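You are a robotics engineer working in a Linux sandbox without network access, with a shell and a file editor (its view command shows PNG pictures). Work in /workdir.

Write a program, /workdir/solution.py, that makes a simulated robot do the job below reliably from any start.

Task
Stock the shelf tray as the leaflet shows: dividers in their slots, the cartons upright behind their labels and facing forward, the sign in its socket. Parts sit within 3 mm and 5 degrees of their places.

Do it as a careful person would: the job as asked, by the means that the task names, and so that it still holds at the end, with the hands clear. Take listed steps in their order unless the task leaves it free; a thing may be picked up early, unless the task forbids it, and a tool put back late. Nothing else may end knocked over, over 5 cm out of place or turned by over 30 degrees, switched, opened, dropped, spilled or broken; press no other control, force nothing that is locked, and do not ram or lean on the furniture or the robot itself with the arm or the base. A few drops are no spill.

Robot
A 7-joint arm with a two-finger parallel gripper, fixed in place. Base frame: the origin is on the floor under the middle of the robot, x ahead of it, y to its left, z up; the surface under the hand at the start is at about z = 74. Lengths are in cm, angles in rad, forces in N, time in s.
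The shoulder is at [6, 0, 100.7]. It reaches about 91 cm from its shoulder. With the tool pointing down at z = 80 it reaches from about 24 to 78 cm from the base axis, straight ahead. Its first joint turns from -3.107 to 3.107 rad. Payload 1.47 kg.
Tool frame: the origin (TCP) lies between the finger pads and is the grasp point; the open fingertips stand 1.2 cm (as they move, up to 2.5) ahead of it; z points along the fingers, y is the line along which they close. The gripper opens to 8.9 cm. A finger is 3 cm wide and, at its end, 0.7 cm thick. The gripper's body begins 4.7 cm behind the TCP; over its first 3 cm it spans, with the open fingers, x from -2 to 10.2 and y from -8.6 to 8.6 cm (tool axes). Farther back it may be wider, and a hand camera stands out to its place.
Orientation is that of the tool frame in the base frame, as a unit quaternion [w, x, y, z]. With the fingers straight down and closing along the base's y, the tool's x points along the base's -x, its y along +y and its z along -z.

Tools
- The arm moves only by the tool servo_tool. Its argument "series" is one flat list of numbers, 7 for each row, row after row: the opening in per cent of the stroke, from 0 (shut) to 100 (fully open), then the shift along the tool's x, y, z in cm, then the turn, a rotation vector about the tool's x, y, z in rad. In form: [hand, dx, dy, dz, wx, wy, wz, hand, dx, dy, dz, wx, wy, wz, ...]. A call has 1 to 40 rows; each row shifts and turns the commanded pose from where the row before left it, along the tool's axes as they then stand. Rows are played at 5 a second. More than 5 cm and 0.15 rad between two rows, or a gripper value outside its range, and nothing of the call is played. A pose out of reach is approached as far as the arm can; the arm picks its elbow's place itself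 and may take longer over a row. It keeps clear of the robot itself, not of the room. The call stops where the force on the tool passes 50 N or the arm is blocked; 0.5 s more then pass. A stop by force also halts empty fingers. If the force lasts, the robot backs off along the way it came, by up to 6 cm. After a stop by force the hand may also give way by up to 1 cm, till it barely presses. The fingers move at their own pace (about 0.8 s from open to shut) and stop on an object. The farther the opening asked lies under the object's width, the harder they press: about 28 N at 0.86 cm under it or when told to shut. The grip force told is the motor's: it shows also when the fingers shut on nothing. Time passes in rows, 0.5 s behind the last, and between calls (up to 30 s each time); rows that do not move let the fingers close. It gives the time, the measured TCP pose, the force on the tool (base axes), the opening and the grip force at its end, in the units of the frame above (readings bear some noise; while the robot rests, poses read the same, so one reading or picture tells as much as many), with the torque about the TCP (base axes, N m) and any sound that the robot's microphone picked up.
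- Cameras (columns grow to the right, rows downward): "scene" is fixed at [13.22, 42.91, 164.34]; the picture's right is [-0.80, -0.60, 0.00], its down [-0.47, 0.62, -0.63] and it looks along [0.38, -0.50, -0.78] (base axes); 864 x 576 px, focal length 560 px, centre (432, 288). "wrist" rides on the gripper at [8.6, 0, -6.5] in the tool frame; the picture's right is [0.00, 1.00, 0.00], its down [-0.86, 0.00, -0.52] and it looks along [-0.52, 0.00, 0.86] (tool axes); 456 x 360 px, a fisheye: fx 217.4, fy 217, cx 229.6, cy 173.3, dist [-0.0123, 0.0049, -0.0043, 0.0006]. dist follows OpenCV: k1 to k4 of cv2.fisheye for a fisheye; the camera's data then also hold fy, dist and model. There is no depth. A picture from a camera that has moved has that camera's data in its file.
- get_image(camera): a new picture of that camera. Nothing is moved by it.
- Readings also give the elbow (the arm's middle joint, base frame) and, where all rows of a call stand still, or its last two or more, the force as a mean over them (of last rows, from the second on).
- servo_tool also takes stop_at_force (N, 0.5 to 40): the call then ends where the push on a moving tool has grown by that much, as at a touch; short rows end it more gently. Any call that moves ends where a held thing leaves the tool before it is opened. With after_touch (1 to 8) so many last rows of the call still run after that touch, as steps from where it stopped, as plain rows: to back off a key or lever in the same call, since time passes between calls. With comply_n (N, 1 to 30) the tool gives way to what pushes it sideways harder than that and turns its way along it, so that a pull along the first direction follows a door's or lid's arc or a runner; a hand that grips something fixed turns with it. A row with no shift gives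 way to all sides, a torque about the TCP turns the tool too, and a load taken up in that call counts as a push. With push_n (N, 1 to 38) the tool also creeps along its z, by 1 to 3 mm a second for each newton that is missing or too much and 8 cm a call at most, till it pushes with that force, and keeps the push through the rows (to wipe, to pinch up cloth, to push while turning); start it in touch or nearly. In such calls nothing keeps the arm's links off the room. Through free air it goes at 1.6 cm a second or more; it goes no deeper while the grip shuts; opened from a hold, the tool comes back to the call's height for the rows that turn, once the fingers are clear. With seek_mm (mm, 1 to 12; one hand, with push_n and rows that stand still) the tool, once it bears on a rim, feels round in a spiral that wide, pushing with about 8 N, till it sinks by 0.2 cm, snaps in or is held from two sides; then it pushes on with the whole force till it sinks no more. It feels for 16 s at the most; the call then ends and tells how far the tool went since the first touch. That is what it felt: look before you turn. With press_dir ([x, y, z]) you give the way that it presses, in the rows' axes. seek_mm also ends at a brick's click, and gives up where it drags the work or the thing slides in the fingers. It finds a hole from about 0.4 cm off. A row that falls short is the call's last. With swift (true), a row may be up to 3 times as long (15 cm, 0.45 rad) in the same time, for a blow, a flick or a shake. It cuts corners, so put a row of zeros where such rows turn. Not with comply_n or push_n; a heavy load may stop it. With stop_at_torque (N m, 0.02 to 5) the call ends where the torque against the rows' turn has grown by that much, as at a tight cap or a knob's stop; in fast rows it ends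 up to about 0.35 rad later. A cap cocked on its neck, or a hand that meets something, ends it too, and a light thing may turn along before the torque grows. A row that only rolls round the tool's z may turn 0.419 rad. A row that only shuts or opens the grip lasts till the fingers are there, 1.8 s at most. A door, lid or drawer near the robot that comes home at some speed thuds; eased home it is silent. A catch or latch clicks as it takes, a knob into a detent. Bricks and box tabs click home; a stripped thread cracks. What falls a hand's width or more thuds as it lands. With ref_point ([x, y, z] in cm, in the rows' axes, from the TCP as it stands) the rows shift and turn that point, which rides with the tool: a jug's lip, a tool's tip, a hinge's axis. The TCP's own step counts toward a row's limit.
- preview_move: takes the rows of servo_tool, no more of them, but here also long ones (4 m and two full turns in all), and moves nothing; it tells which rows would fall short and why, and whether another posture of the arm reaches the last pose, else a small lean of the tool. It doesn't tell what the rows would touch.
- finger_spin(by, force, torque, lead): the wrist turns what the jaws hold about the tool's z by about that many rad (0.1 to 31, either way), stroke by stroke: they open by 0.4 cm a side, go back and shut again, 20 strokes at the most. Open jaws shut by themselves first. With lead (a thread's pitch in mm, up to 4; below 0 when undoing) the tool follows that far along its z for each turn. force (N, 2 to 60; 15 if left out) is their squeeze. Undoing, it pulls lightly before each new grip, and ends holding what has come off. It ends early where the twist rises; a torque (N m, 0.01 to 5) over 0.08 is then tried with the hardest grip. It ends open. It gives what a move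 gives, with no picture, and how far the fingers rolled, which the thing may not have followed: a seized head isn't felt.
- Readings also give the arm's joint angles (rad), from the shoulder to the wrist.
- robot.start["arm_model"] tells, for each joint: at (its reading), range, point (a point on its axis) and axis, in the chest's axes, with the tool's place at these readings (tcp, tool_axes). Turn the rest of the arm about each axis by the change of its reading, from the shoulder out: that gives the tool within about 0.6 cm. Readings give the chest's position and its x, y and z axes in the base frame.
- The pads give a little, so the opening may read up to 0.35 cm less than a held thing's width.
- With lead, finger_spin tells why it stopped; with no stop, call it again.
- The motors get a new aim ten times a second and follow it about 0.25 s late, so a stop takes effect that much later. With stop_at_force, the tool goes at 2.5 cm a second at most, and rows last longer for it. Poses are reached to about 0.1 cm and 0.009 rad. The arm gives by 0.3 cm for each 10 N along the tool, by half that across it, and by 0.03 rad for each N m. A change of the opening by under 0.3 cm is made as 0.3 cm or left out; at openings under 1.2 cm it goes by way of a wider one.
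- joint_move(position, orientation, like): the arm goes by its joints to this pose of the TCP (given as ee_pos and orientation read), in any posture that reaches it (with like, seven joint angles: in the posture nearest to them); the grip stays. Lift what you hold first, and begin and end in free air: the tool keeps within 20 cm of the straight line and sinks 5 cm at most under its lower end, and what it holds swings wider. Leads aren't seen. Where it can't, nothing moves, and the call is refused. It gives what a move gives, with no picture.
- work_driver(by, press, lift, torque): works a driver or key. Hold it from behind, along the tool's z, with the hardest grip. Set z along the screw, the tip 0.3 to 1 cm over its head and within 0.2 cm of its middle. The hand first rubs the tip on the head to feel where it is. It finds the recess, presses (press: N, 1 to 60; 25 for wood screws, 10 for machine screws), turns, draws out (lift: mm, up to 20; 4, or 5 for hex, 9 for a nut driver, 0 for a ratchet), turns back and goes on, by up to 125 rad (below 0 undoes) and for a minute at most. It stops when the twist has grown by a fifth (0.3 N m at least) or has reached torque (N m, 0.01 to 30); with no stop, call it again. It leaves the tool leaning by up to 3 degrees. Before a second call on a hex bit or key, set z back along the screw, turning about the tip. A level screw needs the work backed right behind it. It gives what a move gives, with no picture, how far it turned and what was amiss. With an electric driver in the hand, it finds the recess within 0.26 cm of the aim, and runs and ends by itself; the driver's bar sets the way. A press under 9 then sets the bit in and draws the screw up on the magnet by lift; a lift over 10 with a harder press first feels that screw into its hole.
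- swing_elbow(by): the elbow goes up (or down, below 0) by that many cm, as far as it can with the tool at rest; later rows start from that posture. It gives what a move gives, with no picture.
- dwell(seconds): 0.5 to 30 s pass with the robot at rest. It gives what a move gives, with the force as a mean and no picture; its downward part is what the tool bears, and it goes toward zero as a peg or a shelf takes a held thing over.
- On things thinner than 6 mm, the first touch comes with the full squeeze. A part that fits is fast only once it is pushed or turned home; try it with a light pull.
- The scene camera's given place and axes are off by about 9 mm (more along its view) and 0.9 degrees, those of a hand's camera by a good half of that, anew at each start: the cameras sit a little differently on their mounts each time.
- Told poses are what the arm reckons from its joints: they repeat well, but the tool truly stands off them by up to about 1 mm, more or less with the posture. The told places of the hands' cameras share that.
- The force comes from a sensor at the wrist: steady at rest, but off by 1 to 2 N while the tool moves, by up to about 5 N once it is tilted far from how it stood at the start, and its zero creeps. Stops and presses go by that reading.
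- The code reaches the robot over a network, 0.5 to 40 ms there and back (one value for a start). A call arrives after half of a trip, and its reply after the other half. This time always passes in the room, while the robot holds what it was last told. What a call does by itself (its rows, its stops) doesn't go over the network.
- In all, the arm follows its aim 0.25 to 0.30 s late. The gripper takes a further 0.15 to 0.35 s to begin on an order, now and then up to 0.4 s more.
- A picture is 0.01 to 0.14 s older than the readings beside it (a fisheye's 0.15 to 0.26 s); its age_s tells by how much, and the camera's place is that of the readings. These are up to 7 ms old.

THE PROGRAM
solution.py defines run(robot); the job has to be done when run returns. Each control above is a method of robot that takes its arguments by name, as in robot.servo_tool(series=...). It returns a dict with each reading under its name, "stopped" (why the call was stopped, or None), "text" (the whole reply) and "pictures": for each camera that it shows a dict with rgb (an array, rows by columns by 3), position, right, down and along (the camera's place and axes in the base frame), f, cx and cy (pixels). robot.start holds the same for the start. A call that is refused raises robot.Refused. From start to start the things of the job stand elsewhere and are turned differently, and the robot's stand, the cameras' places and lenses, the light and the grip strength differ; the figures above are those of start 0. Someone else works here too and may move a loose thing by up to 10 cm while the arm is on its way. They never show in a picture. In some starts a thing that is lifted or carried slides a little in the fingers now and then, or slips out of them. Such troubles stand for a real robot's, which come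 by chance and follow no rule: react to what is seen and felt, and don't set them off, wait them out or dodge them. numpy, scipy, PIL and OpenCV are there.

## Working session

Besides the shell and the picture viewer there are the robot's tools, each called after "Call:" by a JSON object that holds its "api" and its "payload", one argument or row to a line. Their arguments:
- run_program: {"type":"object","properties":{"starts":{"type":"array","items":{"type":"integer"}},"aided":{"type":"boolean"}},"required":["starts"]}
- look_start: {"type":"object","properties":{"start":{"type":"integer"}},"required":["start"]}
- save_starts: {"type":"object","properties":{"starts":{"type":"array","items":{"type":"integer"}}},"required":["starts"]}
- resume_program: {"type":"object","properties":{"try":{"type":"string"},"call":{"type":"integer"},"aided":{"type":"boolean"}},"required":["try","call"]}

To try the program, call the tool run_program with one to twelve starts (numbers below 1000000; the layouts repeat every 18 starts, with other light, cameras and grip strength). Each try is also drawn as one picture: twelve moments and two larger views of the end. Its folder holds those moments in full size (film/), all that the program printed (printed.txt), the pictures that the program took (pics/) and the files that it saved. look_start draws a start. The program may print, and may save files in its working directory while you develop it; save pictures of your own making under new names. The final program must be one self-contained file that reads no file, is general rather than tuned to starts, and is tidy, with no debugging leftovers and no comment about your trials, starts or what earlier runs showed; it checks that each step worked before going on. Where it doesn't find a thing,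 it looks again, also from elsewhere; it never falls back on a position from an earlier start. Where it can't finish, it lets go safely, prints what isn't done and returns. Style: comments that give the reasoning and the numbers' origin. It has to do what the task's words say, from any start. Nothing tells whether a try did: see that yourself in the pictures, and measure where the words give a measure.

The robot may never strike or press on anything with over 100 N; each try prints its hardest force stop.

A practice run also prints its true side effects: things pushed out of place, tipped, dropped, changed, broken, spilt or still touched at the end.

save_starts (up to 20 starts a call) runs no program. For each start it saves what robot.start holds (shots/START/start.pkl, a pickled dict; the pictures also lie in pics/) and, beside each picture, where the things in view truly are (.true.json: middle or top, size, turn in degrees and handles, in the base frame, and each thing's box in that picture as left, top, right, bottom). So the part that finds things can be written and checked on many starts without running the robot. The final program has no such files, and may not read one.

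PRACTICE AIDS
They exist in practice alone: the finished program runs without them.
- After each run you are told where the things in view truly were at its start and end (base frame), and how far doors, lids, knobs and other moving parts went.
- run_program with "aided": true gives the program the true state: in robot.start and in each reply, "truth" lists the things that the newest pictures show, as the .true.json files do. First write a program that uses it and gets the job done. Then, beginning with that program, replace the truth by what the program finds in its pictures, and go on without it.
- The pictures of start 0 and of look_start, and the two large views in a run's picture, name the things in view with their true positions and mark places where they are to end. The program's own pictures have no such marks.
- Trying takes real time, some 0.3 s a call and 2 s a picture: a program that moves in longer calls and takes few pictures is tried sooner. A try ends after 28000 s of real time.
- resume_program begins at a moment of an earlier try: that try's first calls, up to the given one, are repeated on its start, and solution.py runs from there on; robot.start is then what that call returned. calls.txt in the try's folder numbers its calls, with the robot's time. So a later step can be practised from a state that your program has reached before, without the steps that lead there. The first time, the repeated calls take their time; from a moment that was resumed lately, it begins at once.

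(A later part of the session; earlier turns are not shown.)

```bash
cd /workdir && cat > dev/t44.py <<'E'
import glob,re,numpy as np
for f in sorted(glob.glob('/workdir/runs/0[01][019]*/log.txt')):
    L=open(f).read().split('\n'); mv=[i for i,l in enumerate(L) if 'MOVE' in l]; out=[]
    for a,b in zip(mv,mv[1:]+[len(L)]):
        seg=L[a:b]
        if not any(' grip ' in l for l in seg):
            sc=[l for l in seg if 'score' in l][:1]
            out.append(L[a].split(']')[0].split()[0]+L[a].split('MOVE')[1].split('->')[0]+(sc[0].split('score')[1][:60] if sc else ''))
    j6=[float(l.split(' q [')[1].split(']')[0].split()[5]) for l in L if ' q [' in l]
    print(f.split('/')[-2],'j6 min',min(j6) if j6 else '',*out,sep='\n    ' if out else ' ')
E
python dev/t44.py
```

```text
009_start1
    j6 min
    0.17
    [53 divider (36.73,-9.80,74.00 y-8.7 l0.0)  divid 0 0.63 (36.64,-9.79,74.00 y-8.9 l0.0) err[-0.26  0.11
    [78 divider (37.07,43.48,74.00 y-11.5 l0.0)  divid 0 0.49 (36.97,43.53,74.00 y-11.8 l0.0) err[-0.13  0.0
    [99 divider (35.34,-17.49,74.00 y10.7 l0.0)  divid 0 0.82 (35.30,-17.48,74.00 y10.5 l0.0) err[-0.2   0.0
    [120 divider (35.49,31.90,74.00 y7.8 l0.0)  divid 0 0.71 (35.43,31.92,74.00 y7.6 l0.0) err[-0.17  0.02 
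    [143 divider (38.43,36.11,74.00 y-1.2 l0.0)  divid 0 0.79 (38.39,36.11,74.00 y-1.1 l0.0) err[-0.11  0.01
    [165 multivitamin carton (50.90,29.28,74.00 y8.6 l0.0)  multi 0 0.73 (50.86,29.27,74.00 y8.8 l0.0) err[-0.14 -0.03 
    [189 multivitamin carton (60.22,-12.40,74.00 y137.3 l0.0)  multi 0 0.92 (60.19,-12.45,74.00 y137.3 l0.0) err[-0.21 -0.
    [213 multivitamin carton (71.93,43.42,74.00 y-4.7 l0.0)  multi 0 0.58 (71.86,43.38,74.00 y-4.5 l0.0) err[-0.14 -0.02
    [238 multivitamin carton (50.67,19.81,74.60 y-1.5 l0.0)  multi 0 0.71 (50.72,19.88,74.60 y-1.6 l0.0) err[-0.18 -0.02
    [260 ascorbic acid carton (60.36,-22.36,74.00 y98.7 l0.0)  ascor 0 0.93 (60.34,-22.41,74.00 y98.2 l0.0) err[-0.16 -0.0
    [282 ascorbic acid carton (51.28,-11.44,74.00 y-11.8 l0.0)  ascor 0 0.85 (51.27,-11.47,74.00 y-11.8 l0.0) err[-0.13  0.
    [305 ascorbic acid carton (53.07,50.19,74.00 y30.5 l0.0)  ascor 0 0.71 (53.00,50.19,74.00 y30.1 l0.0) err[-0.2  -0.01
    [327 cough syrup carton (60.20,-34.01,74.00 y-72.0 l0.0)  cough 0 0.60 (60.15,-34.03,74.00 y-73.1 l0.0) err[-0.25  0.
    [350 cough syrup carton (51.59,40.47,74.00 y107.3 l0.0)  cough 0 0.54 (51.60,40.46,74.00 y106.2 l0.0) err[-0.1   0.0
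    [375 cough syrup carton (69.40,-25.80,74.00 y8.4 l0.0)  cough 0 0.54 (69.35,-25.81,74.00 y8.2 l0.0) err[-0.25 -0.01
    [395 allergy syrup carton (59.31,31.53,74.00 y72.2 l0.0)  aller 0 0.88 (59.31,31.51,74.00 y71.7 l0.0) 
    [416 allergy syrup carton (51.56,-23.56,74.00 y96.8 l0.0)  aller 0 0.70 (51.56,-23.57,74.00 y96.8 l0.0) err[-0.24  0.0
    [439 allergy syrup carton (66.86,36.06,74.00 y-26.4 l0.0)  aller 0 0.71 (66.83,36.07,74.00 y-27.0 l0.0) err[-0.17  0.0
    [464 sign (42.10,-26.55,74.00 y44.5 l0.0)  sign 0 0.71 (42.06,-26.55,74.00 y44.8 l0.0) 
009_start2
    j6 min
    0.4
    [56 divider (45.79,-17.00,74.00 y-3.9 l0.0)  divid 0 0.66 (45.71,-17.09,74.00 y-4.1 l0.0) err[-0.09 -0.0
    [84 divider (41.53,23.10,74.00 y9.1 l0.0)  divid 0 0.56 (41.46,23.04,74.00 y9.2 l0.0) err[-0.14 -0.06 
    [120 divider (41.56,27.41,74.00 y-0.2 l0.0)  divid 0 0.73 (41.53,27.35,74.00 y-0.3 l0.0) err[-0.07 -0.05
    [142 divider (48.50,30.83,74.00 y1.5 l0.0)  divid 0 0.72 (48.46,30.81,74.00 y1.2 l0.0) err[-0.14  0.01 
    [164 divider (52.51,-22.12,74.00 y-5.7 l0.0)  divid 0 0.76 (52.43,-22.18,74.00 y-5.7 l0.0) err[-0.17 -0.0
009_start3
    j6 min
    0.4
    [56 divider (41.36,31.10,74.00 y-11.6 l0.0)  divid 0 0.74 (41.37,31.14,74.00 y-11.6 l0.0) err[ 0.07 -0.0
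    [81 divider (39.68,36.45,74.00 y-0.1 l0.0)  divid 0 0.80 (39.67,36.47,74.00 y-0.1 l0.0) err[ 0.07 -0.13
    [106 divider (37.37,40.74,74.00 y0.5 l0.0)  divid 0 0.67 (37.38,40.80,74.00 y0.2 l0.0) err[-0.02 -0.1  
    [130 divider (39.51,-11.84,74.00 y-7.3 l0.0)  divid 0 0.65 (39.50,-11.79,74.00 y-7.4 l0.0) err[ 0.1  -0.0
    [151 divider (38.81,-16.11,74.00 y0.0 l0.0)  divid 0 0.79 (38.84,-16.11,74.00 y0.0 l0.0) err[ 0.04 -0.11
    [173 multivitamin carton (53.67,29.35,74.00 y10.3 l0.0)  multi 0 0.69 (53.70,29.38,74.00 y11.1 l0.0) err[ 0.   -0.12
    [197 multivitamin carton (60.88,-10.49,74.00 y-175.3 l0.0)  multi 0 0.73 (60.85,-10.46,74.00 y-175.9 l0.0) err[-0.05 -0
    [222 multivitamin carton (66.35,50.31,74.00 y-21.3 l0.0)  multi 0 0.61 (66.34,50.31,74.00 y-21.7 l0.0) err[ 0.04 -0.0
    [295 multivitamin carton (53.23,32.32,74.00 y0.4 l0.0)  multi 0 0.59 (53.22,32.29,74.00 y1.3 l0.0) err[ 0.02 -0.11 
    [319 ascorbic acid carton (60.48,-26.95,74.00 y-92.2 l0.0)  ascor 0 0.74 (60.46,-26.94,74.00 y-92.1 l0.0) err[ 0.06 -0.
    [344 ascorbic acid carton (53.60,-11.54,74.00 y171.6 l0.0)  ascor 0 0.84 (53.60,-11.56,74.00 y171.4 l0.0) err[ 0.   -0.
    [366 ascorbic acid carton (44.93,46.42,74.00 y-2.7 l0.0)  ascor 0 0.55 (44.91,46.43,74.00 y-2.6 l0.0) err[ 0.01 -0.07
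    [390 cough syrup carton (52.78,41.51,74.00 y90.6 l0.0)  cough 0 0.30 (52.77,41.54,74.00 y91.4 l0.0) err[ 0.07 -0.06
    [435 cough syrup carton (52.78,41.51,74.00 y90.6 l0.0)  cough 0 0.37 (52.77,41.49,74.00 y91.4 l0.0) err[ 0.07 -0.11
    [462 cough syrup carton (45.61,-29.24,74.00 y-99.2 l0.0)  cough 0 0.62 (45.57,-29.21,74.00 y-99.0 l0.0) err[-0.03 -0.
    [488 cough syrup carton (68.92,-29.62,74.00 y-53.0 l0.0)  cough 0 0.30 (68.88,-29.62,74.00 y-52.2 l0.0) err[ 0.08 -0.
009_start5
    j6 min
    -0.32
    [56 divider (37.28,-23.82,74.00 y7.5 l0.0)  divid 0 0.76 (37.29,-23.78,74.00 y7.5 l0.0) err[0.19 0.02 0
    [92 divider (38.35,13.50,74.00 y5.0 l0.0)  divid 0 0.54 (38.26,13.48,74.00 y5.0 l0.0) err[ 0.06 -0.12 
    [113 divider (40.95,-35.06,74.00 y7.3 l0.0)  divid 0 0.74 (40.89,-35.18,74.00 y7.2 l0.0) err[ 0.09 -0.08
    [134 divider (44.78,21.44,74.00 y-4.6 l0.0)  divid 0 0.52 (44.75,21.42,74.00 y-4.9 l0.0) err[0.05 0.02 0
    [158 divider (39.90,27.91,74.00 y-7.2 l0.0)  divid 0 0.65 (39.87,27.91,74.00 y-7.2 l0.0) err[ 0.17  0.01
    [183 multivitamin carton (53.04,14.33,74.00 y15.6 l0.0)  multi 0 0.78 (53.02,14.30,74.00 y15.8 l0.0) err[ 0.12 -0.1 
    [208 multivitamin carton (61.54,-27.18,74.00 y175.2 l0.0)  multi 0 0.89 (61.54,-27.24,74.00 y175.4 l0.0) err[ 0.14 -0.
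    [231 multivitamin carton (68.15,32.83,74.00 y-129.9 l0.0)  multi 0 0.73 (68.20,32.83,74.00 y-131.0 l0.0) err[ 0.2  -0.
    [257 ascorbic acid carton (50.71,-27.21,74.00 y-2.2 l0.0)  ascor 0 0.78 (50.64,-27.24,74.00 y-2.6 l0.0) err[ 0.04 -0.0
    [281 ascorbic acid carton (61.25,38.71,74.00 y0.2 l0.0)  ascor 0 0.61 (61.22,38.67,74.00 y0.0 l0.0) err[ 0.12 -0.03 
    [302 ascorbic acid carton (73.52,-33.08,74.00 y26.1 l0.0)  ascor 0 0.72 (73.44,-33.08,74.00 y25.8 l0.0) err[ 0.14  0.0
    [365 ascorbic acid carton (50.80,-1.67,74.60 y3.1 l0.0)  ascor 0 0.23 (50.75,-1.68,74.60 y1.9 l0.0) err[-0.95 -0.08 
010_start10
    j6 min
    0.05
    [49 divider (35.26,29.01,74.00 y12.5 l0.0)  divid 0 0.75 0.78 (35.18,28.96,74.00 y12.4 l0.0) err[-0.02 
    [72 divider (36.90,-10.62,74.00 y-10.1 l0.0)  divid 0 0.90 0.66 (36.86,-10.64,74.00 y-10.1 l0.0) err[ 0.0
    [97 divider (39.84,-15.78,74.00 y2.9 l0.0)  divid 0 0.94 0.75 (39.88,-15.84,74.00 y2.7 l0.0) err[ 0.18 
    [120 divider (37.06,40.33,74.00 y-2.7 l0.0)  divid 0 0.72 0.75 (37.03,40.32,74.00 y-3.0 l0.0) err[ 0.03 
    [140 divider (37.50,36.51,74.00 y4.9 l0.0)  divid 0 0.94 0.73 (37.60,36.46,74.00 y5.0 l0.0) err[ 0.2  -
    [167 multivitamin carton (50.79,32.54,74.00 y2.2 l0.0)  multi 0 0.76 0.86 (50.78,32.49,74.00 y3.0 l0.0) err[ 0.08 -
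    [189 multivitamin carton (60.33,-10.72,74.00 y160.2 l0.0)  multi 0 0.78 0.88 (60.31,-10.73,74.00 y159.7 l0.0) err[ 0.0
    [215 multivitamin carton (61.33,49.95,74.00 y-66.1 l0.0)  multi 0 0.83 0.92 (61.24,49.94,74.00 y-66.5 l0.0) err[ 0.04
    [239 multivitamin carton (42.55,-12.48,74.00 y1.0 l0.0)  multi 0 0.82 0.92 (42.54,-12.47,74.00 y0.6 l0.0) err[ 0.14 
    [261 ascorbic acid carton (61.50,-23.08,74.00 y116.4 l0.0)  ascor 0 0.93 0.94 (61.49,-23.15,74.00 y116.1 l0.0) err[ 0.0
    [284 ascorbic acid carton (52.96,-12.29,74.00 y-9.1 l0.0)  ascor 0 0.91 0.90 (52.97,-12.35,74.00 y-9.6 l0.0) err[ 0.07
    [304 ascorbic acid carton (50.39,52.12,74.00 y-9.3 l0.0)  ascor 0 0.78 0.85 (50.29,52.12,74.00 y-10.0 l0.0) err[ 0.09
    [327 cough syrup carton (63.76,-33.68,74.00 y8.3 l0.0)  cough 0 0.79 0.82 (63.75,-33.73,74.00 y8.1 l0.0) err[ 0.05 
    [351 cough syrup carton (50.23,-33.87,74.00 y-66.3 l0.0)  cough 0 0.78 0.82 (50.17,-33.94,74.00 y-66.6 l0.0) err[ 0.0
    [375 cough syrup carton (52.07,40.41,74.00 y90.2 l0.0)  cough 0 0.61 0.69 (52.07,40.38,74.00 y91.4 l0.0) err[ 0.07 
    [395 allergy syrup carton (48.72,-22.73,74.00 y20.4 l0.0)  aller 0 0.96 0.94 (48.70,-22.78,74.00 y20.3 l0.0) err[ 0.1 
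    [416 allergy syrup carton (58.02,30.62,74.00 y-30.9 l0.0)  aller 0 0.85 0.84 (57.99,30.60,74.00 y-30.6 l0.0) 
    [440 allergy syrup carton (71.18,31.60,74.00 y-19.8 l0.0)  aller 0 0.84 0.84 (71.12,31.64,74.00 y-21.1 l0.0) err[ 0.12
010_start4
    j6 min
    0.18
    [50 divider (40.25,20.13,74.00 y-4.4 l0.0)  divid 0 0.92 0.75 (40.31,20.13,74.00 y-4.1 l0.0) err[ 0.01 
    [73 divider (35.87,-23.69,74.00 y-6.8 l0.0)  divid 0 0.92 0.79 (35.82,-23.68,74.00 y-7.0 l0.0) err[-0.08
    [97 divider (36.77,26.96,74.00 y-6.2 l0.0)  divid 0 0.93 0.78 (36.78,26.95,74.00 y-6.5 l0.0) err[-0.02 
    [118 divider (37.72,31.62,74.00 y-4.9 l0.0)  divid 0 0.95 0.76 (37.73,31.65,74.00 y-5.1 l0.0) err[-0.07 
    [163 divider (39.30,-17.53,74.00 y-0.3 l0.0)  divid 0 0.94 0.81 (39.30,-17.54,74.00 y-0.4 l0.0) err[-0.1 
    [188 multivitamin carton (65.87,-22.00,74.00 y-21.9 l0.0)  multi 0 0.86 0.85 (65.86,-21.99,74.00 y-22.2 l0.0) err[-0.1
    [231 multivitamin carton (55.96,9.78,74.60 y3.8 l0.0)  multi 0 0.90 0.77 (55.91,9.77,74.60 y3.9 l0.0) err[-0.09  0
    [256 multivitamin carton (68.63,37.87,74.00 y-9.0 l0.0)  multi 0 0.80 0.92 (68.58,37.85,74.00 y-9.4 l0.0) err[-0.12 
    [277 multivitamin carton (52.83,20.64,74.00 y-6.0 l0.0)  multi 0 0.77 0.83 (52.80,20.65,74.00 y-5.5 l0.0) err[-0.1  
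    [299 ascorbic acid carton (61.88,-34.64,74.00 y98.2 l0.0)  ascor 0 0.74 0.90 (61.90,-34.61,74.00 y98.1 l0.0) err[ 0.  
    [324 ascorbic acid carton (51.63,-23.48,74.00 y-18.3 l0.0)  ascor 0 0.90 0.91 (51.62,-23.50,74.00 y-18.3 l0.0) err[-0.0
    [349 ascorbic acid carton (51.57,45.51,74.00 y-2.5 l0.0)  ascor 0 0.70 0.89 (51.52,45.48,74.00 y-1.6 l0.0) err[-0.08 
    [372 cough syrup carton (48.11,-41.44,74.00 y-75.5 l0.0)  cough 0 0.70 0.79 (48.05,-41.40,74.00 y-76.1 l0.0) err[-0.1
    [393 cough syrup carton (52.38,35.90,74.00 y83.1 l0.0)  cough 0 0.74 0.72 (52.38,35.86,74.00 y83.3 l0.0) err[-0.02 
    [415 cough syrup carton (70.53,-30.76,74.00 y-16.8 l0.0)  cough 0 0.70 0.73 (70.54,-30.72,74.00 y-16.9 l0.0) err[-0.0
    [438 allergy syrup carton (53.45,-30.69,74.00 y-13.7 l0.0)  aller 0 0.96 0.92 (53.41,-30.71,74.00 y-13.6 l0.0) err[-0.0
    [461 allergy syrup carton (51.26,28.52,74.00 y-9.2 l0.0)  aller 0 0.84 0.85 (51.24,28.47,74.00 y-9.6 l0.0) err[-0.06 
    [485 allergy syrup carton (59.97,23.19,74.00 y-12.2 l0.0)  aller 0 0.54 0.87 (59.95,23.22,74.00 y-12.3 l0.0) 
    [509 sign (30.11,-33.82,74.00 y-7.9 l0.0)  sign 0 0.87 0.77 (30.12,-33.84,74.00 y-7.6 l0.0) 
010_start6
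    j6 min
    0.4
    [47 divider (35.02,-18.09,74.00 y-2.3 l0.0)  divid 0 0.88 0.74 (34.97,-18.12,74.00 y-2.4 l0.0) err[-0.23
    [69 divider (39.58,34.21,74.00 y-30.5 l0.0)  divid 0 0.93 0.75 (39.64,34.22,74.00 y-30.4 l0.0) err[-0.06
    [91 divider (38.38,-30.00,74.00 y20.7 l0.0)  divid 0 0.94 0.81 (38.33,-30.01,74.00 y20.6 l0.0) err[-0.17
    [116 divider (36.80,26.76,74.00 y0.4 l0.0)  divid 0 0.80 0.74 (36.72,26.75,74.00 y0.3 l0.0) err[-0.28 -
    [139 divider (37.99,22.18,74.00 y1.5 l0.0)  divid 0 0.82 0.70 (37.90,22.18,74.00 y1.4 l0.0) err[-0.2  -
    [161 multivitamin carton (61.43,-24.75,74.00 y-109.1 l0.0)  multi 0 0.78 0.92 (61.42,-24.76,74.00 y-109.1 l0.0) err[-0.
    [186 multivitamin carton (68.18,34.74,74.00 y7.9 l0.0)  multi 0 0.85 0.82 (68.20,34.73,74.00 y8.6 l0.0) err[-0.2  -
    [208 multivitamin carton (51.99,22.59,74.00 y-12.5 l0.0)  multi 0 0.80 0.84 (51.98,22.57,74.00 y-12.0 l0.0) err[-0.22
    [231 ascorbic acid carton (52.02,-22.60,74.00 y14.9 l0.0)  ascor 0 0.83 0.91 (52.02,-22.58,74.00 y15.1 l0.0) err[-0.18
    [253 ascorbic acid carton (60.44,-33.10,74.00 y115.9 l0.0)  ascor 0 0.69 0.88 (60.52,-33.05,74.00 y116.3 l0.0) err[-0.0
    [278 ascorbic acid carton (48.43,43.62,74.00 y32.5 l0.0)  ascor 0 0.76 0.89 (48.44,43.59,74.00 y32.6 l0.0) err[-0.16 
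    [302 cough syrup carton (51.55,30.55,74.00 y158.1 l0.0)  cough 0 0.82 0.76 (51.57,30.57,74.00 y158.5 l0.0) err[-0.13
    [327 cough syrup carton (49.71,-40.61,74.00 y-70.1 l0.0)  cough 0 0.66 0.71 (49.70,-40.58,74.00 y-70.9 l0.0) err[-0.2
    [348 cough syrup carton (60.82,-45.38,74.00 y-31.6 l0.0)  cough 0 0.74 0.73 (60.83,-45.36,74.00 y-31.8 l0.0) err[-0.1
    [373 allergy syrup carton (59.23,32.17,74.00 y-27.3 l0.0)  aller 0 0.83 0.85 (59.22,32.15,74.00 y-27.7 l0.0) err[-0.18
    [397 allergy syrup carton (61.80,20.09,74.00 y-10.1 l0.0)  aller 0 0.91 0.87 (61.85,20.09,74.00 y-10.2 l0.0) 
    [422 allergy syrup carton (52.34,-33.19,74.00 y-0.9 l0.0)  aller 0 0.74 0.90 (52.33,-33.21,74.00 y-0.8 l0.0) err[-0.17
    [447 sign (41.53,-43.23,74.00 y14.1 l0.0)  sign 0 0.90 0.76 (41.54,-43.12,74.00 y14.2 l0.0) 
010_start7
    j6 min
    0.4
    [49 divider (40.38,28.16,74.00 y2.5 l0.0)  divid 0 0.88 0.78 (40.36,28.25,74.00 y2.5 l0.0) err[ 0.06  
    [73 divider (36.55,34.25,74.00 y14.0 l0.0)  divid 0 0.83 0.72 (36.52,34.25,74.00 y13.8 l0.0) err[ 0.02 
    [157 divider (37.09,-8.82,74.00 y-9.8 l0.0)  divid 0 0.89 0.68 (37.07,-8.91,74.00 y-9.8 l0.0) err[-0.03 
    [230 divider (36.38,41.98,74.00 y-14.4 l0.0)  divid 0 0.72 0.72 (36.33,42.00,74.00 y-14.6 l0.0) err[ 0.03
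010_start8
    j6 min
    0.41
    [52 divider (44.06,29.17,74.00 y-3.2 l0.0)  divid 0 0.95 0.77 (44.05,29.22,74.00 y-3.3 l0.0) err[ 0.05 
    [73 divider (36.27,35.62,74.00 y16.1 l0.0)  divid 0 0.92 0.80 (36.24,35.65,74.00 y15.9 l0.0) err[ 0.04 
    [93 divider (37.74,44.10,74.00 y2.5 l0.0)  divid 0 0.92 0.76 (37.72,44.17,74.00 y2.2 l0.0) err[0.02 0.
    [117 divider (37.54,-15.24,74.00 y1.5 l0.0)  divid 0 1.00 0.81 (37.54,-15.22,74.00 y1.1 l0.0) err[0.04 0
    [137 divider (39.21,-10.95,74.00 y-4.5 l0.0)  divid 0 0.94 0.80 (39.19,-10.94,74.00 y-4.7 l0.0) err[-0.01
    [161 multivitamin carton (62.97,-14.17,74.00 y160.6 l0.0)  multi 0 0.65 0.91 (63.01,-14.11,74.00 y160.0 l0.0) err[ 0.1
    [186 multivitamin carton (52.62,35.13,74.00 y-9.0 l0.0)  multi 0 0.83 0.90 (52.59,35.15,74.00 y-8.8 l0.0) err[-0.01 
    [207 multivitamin carton (59.34,51.21,74.00 y168.9 l0.0)  multi 0 0.83 0.91 (59.29,51.24,74.00 y167.1 l0.0) err[-0.01
    [229 ascorbic acid carton (59.31,-22.92,74.00 y111.4 l0.0)  ascor 0 0.86 0.93 (59.32,-22.92,74.00 y111.0 l0.0) err[0.02
    [253 ascorbic acid carton (45.94,54.62,74.00 y18.4 l0.0)  ascor 0 0.81 0.88 (45.85,54.65,74.00 y18.7 l0.0) err[-0.05 
    [275 ascorbic acid carton (52.73,-10.51,74.00 y-37.0 l0.0)  ascor 0 0.72 0.71 (52.71,-10.50,74.00 y-36.7 l0.0) err[0.01
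    [295 cough syrup carton (63.41,-31.17,74.00 y-66.2 l0.0)  cough 0 0.66 0.82 (63.39,-31.13,74.00 y-66.2 l0.0) err[ 0.0
    [317 cough syrup carton (52.21,41.90,74.00 y92.1 l0.0)  cough 0 0.73 0.74 (52.17,41.98,74.00 y91.4 l0.0) err[ 0.07 
    [339 cough syrup carton (72.25,-26.36,74.00 y-27.7 l0.0)  cough 0 0.61 0.70 (72.30,-26.31,74.00 y-27.4 l0.0) err[0.1 
    [359 allergy syrup carton (65.69,32.22,74.00 y-13.3 l0.0)  aller 0 0.88 0.90 (65.72,32.27,74.00 y-13.0 l0.0) 
    [382 allergy syrup carton (49.23,-21.40,74.00 y16.7 l0.0)  aller 0 0.96 0.93 (49.25,-21.40,74.00 y16.2 l0.0) err[0.05 
    [403 allergy syrup carton (62.88,40.80,74.00 y-12.5 l0.0)  aller 0 0.79 0.87 (62.89,40.81,74.00 y-14.1 l0.0) err[-0.01
    [426 sign (42.20,-31.88,74.00 y49.0 l0.0)  sign 0 0.90 0.67 (42.19,-31.82,74.00 y49.1 l0.0) 
010_start9
    j6 min
    0.0
    [47 divider (44.75,30.88,74.00 y-2.8 l0.0)  divid 0 0.93 0.79 (44.80,30.88,74.00 y-2.7 l0.0) err[-0.   
    [69 divider (40.80,25.00,74.00 y-12.2 l0.0)  divid 0 0.87 0.77 (40.75,25.01,74.00 y-12.4 l0.0) err[-0.15
    [89 divider (39.69,38.62,74.00 y23.4 l0.0)  divid 0 0.97 0.76 (39.69,38.62,74.00 y23.2 l0.0) err[-0.11 
    [110 divider (41.09,-17.19,74.00 y6.9 l0.0)  divid 0 0.94 0.78 (41.02,-17.23,74.00 y6.8 l0.0) err[-0.18 
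    [131 divider (43.41,-21.24,74.00 y-1.2 l0.0)  divid 0 0.94 0.80 (43.38,-21.27,74.00 y-1.1 l0.0) err[-0.12
    [174 multivitamin carton (57.33,26.49,74.00 y5.6 l0.0)  multi 0 0.84 0.87 (57.29,26.44,74.00 y5.9 l0.0) err[-0.11 -
    [196 multivitamin carton (64.13,-18.99,74.00 y176.8 l0.0)  multi 0 0.81 0.92 (64.17,-18.92,74.00 y178.1 l0.0) err[-0.0
    [220 multivitamin carton (69.09,48.21,74.00 y40.9 l0.0)  multi 0 0.82 0.89 (69.05,48.16,74.00 y41.1 l0.0) err[-0.05 
    [245 ascorbic acid carton (57.97,-16.22,74.00 y2.9 l0.0)  ascor 0 0.95 0.91 (58.00,-16.24,74.00 y2.9 l0.0) err[-0.1  
    [266 ascorbic acid carton (70.74,-26.85,74.00 y83.7 l0.0)  ascor 0 0.82 0.90 (70.78,-26.82,74.00 y83.8 l0.0) err[-0.02
    [310 ascorbic acid carton (66.02,-18.10,74.00 y152.2 l0.0)  ascor 0 0.68 0.91 (66.02,-18.04,74.00 y151.7 l0.0) err[-0.0
    [332 ascorbic acid carton (55.28,47.82,74.00 y-3.1 l0.0)  ascor 0 0.83 0.90 (55.19,47.81,74.00 y-3.3 l0.0) err[-0.11 
    [356 ascorbic acid carton (56.25,8.12,74.60 y-0.8 l0.0)  ascor 0 0.82 0.78 (56.25,8.13,74.60 y-0.7 l0.0) err[-0.15 -
    [381 ascorbic acid carton (56.16,7.99,74.60 y0.5 l0.0)  ascor 0 0.86 0.78 (56.12,7.97,74.60 y0.3 l0.0) err[-0.18 -0
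    [404 cough syrup carton (57.49,36.65,74.00 y58.9 l0.0)  cough 0 0.87 0.78 (57.52,36.63,74.00 y58.9 l0.0) err[ 0.02 
    [427 cough syrup carton (62.96,-34.91,74.00 y-25.7 l0.0)  cough 0 0.79 0.76 (62.94,-34.95,74.00 y-26.1 l0.0) err[-0.0
    [451 cough syrup carton (51.02,-34.73,74.00 y15.9 l0.0)  cough 0 0.79 0.78 (51.00,-34.76,74.00 y16.0 l0.0) err[-0.1 
    [475 allergy syrup carton (67.43,27.20,74.00 y25.3 l0.0)  aller 0 0.98 0.88 (67.47,27.20,74.00 y25.7 l0.0) 
    [496 allergy syrup carton (52.63,-26.90,74.00 y106.6 l0.0)  aller 0 0.83 0.85 (52.61,-26.91,74.00 y106.9 l0.0) err[-0.0
    [517 allergy syrup carton (76.07,34.52,74.00 y-43.1 l0.0)  aller 0 0.86 0.82 (76.06,34.56,74.00 y-42.8 l0.0) err[-0.04
    [542 allergy syrup carton (49.99,-20.07,74.00 y1.0 l0.0)  aller 0 0.83 0.91 (49.99,-20.11,74.00 y-0.1 l0.0) err[-0.11
    [564 sign (41.66,-30.77,74.00 y-34.5 l0.0)  sign 0 0.88 0.76 (41.67,-30.72,74.00 y-34.5 l0.0) 
011_start11 j6 min 0.18
011_start12
    j6 min
    0.06
    [888 sign (61.98,2.95,74.60 y179.0 l0.0)  sign 0 0.43 0.51 (62.02,3.04,74.60 y-178.8 l0.0) 
011_start13 j6 min 0.21
011_start14
    j6 min
    0.11
    [945 ascorbic acid carton (55.99,-7.18,74.60 y0.4 l0.0)  ascor 0 0.87 0.60 (56.01,-7.18,74.60 y1.2 l0.0) err[ 0.01 -
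    [985 ascorbic acid carton (56.01,-7.18,74.60 y1.2 l0.0)  ascor 0 0.88 0.60 (55.97,-7.19,74.60 y0.4 l0.0) err[-0.03 -
    [1025 ascorbic acid carton (55.97,-7.19,74.60 y0.4 l0.0)  ascor 0 0.85 0.60 (55.99,-7.20,74.60 y0.7 l0.0) err[-0.01 -
011_start15
    j6 min
    0.34
    [46 divider (35.84,-26.22,74.00 y-1.0 l0.0)  divid 0 0.83 0.74 (35.79,-26.20,74.00 y-1.2 l0.0) err[-0.11
    [137 divider (38.01,30.38,74.00 y-6.7 l0.0)  divid 0 0.81 0.73 (38.00,30.39,74.00 y-6.8 l0.0) err[-0.1  
    [203 divider (35.80,-26.12,74.01 y-1.4 l0.1)  divid 0 0.93 0.75 (35.80,-25.98,74.01 y-1.4 l0.1) err[-0.11
    [245 divider (35.80,-25.93,74.01 y-1.5 l0.2)  divid 0 0.93 0.75 (35.80,-25.80,74.01 y-1.7 l0.2) err[-0.11
    [288 divider (35.80,-25.67,74.01 y-1.7 l0.4)  divid 0 0.88 0.76 (35.81,-25.50,74.01 y-1.8 l0.4) err[-0.1 
011_start16 j6 min 0.4
011_start17 j6 min 0.17
```

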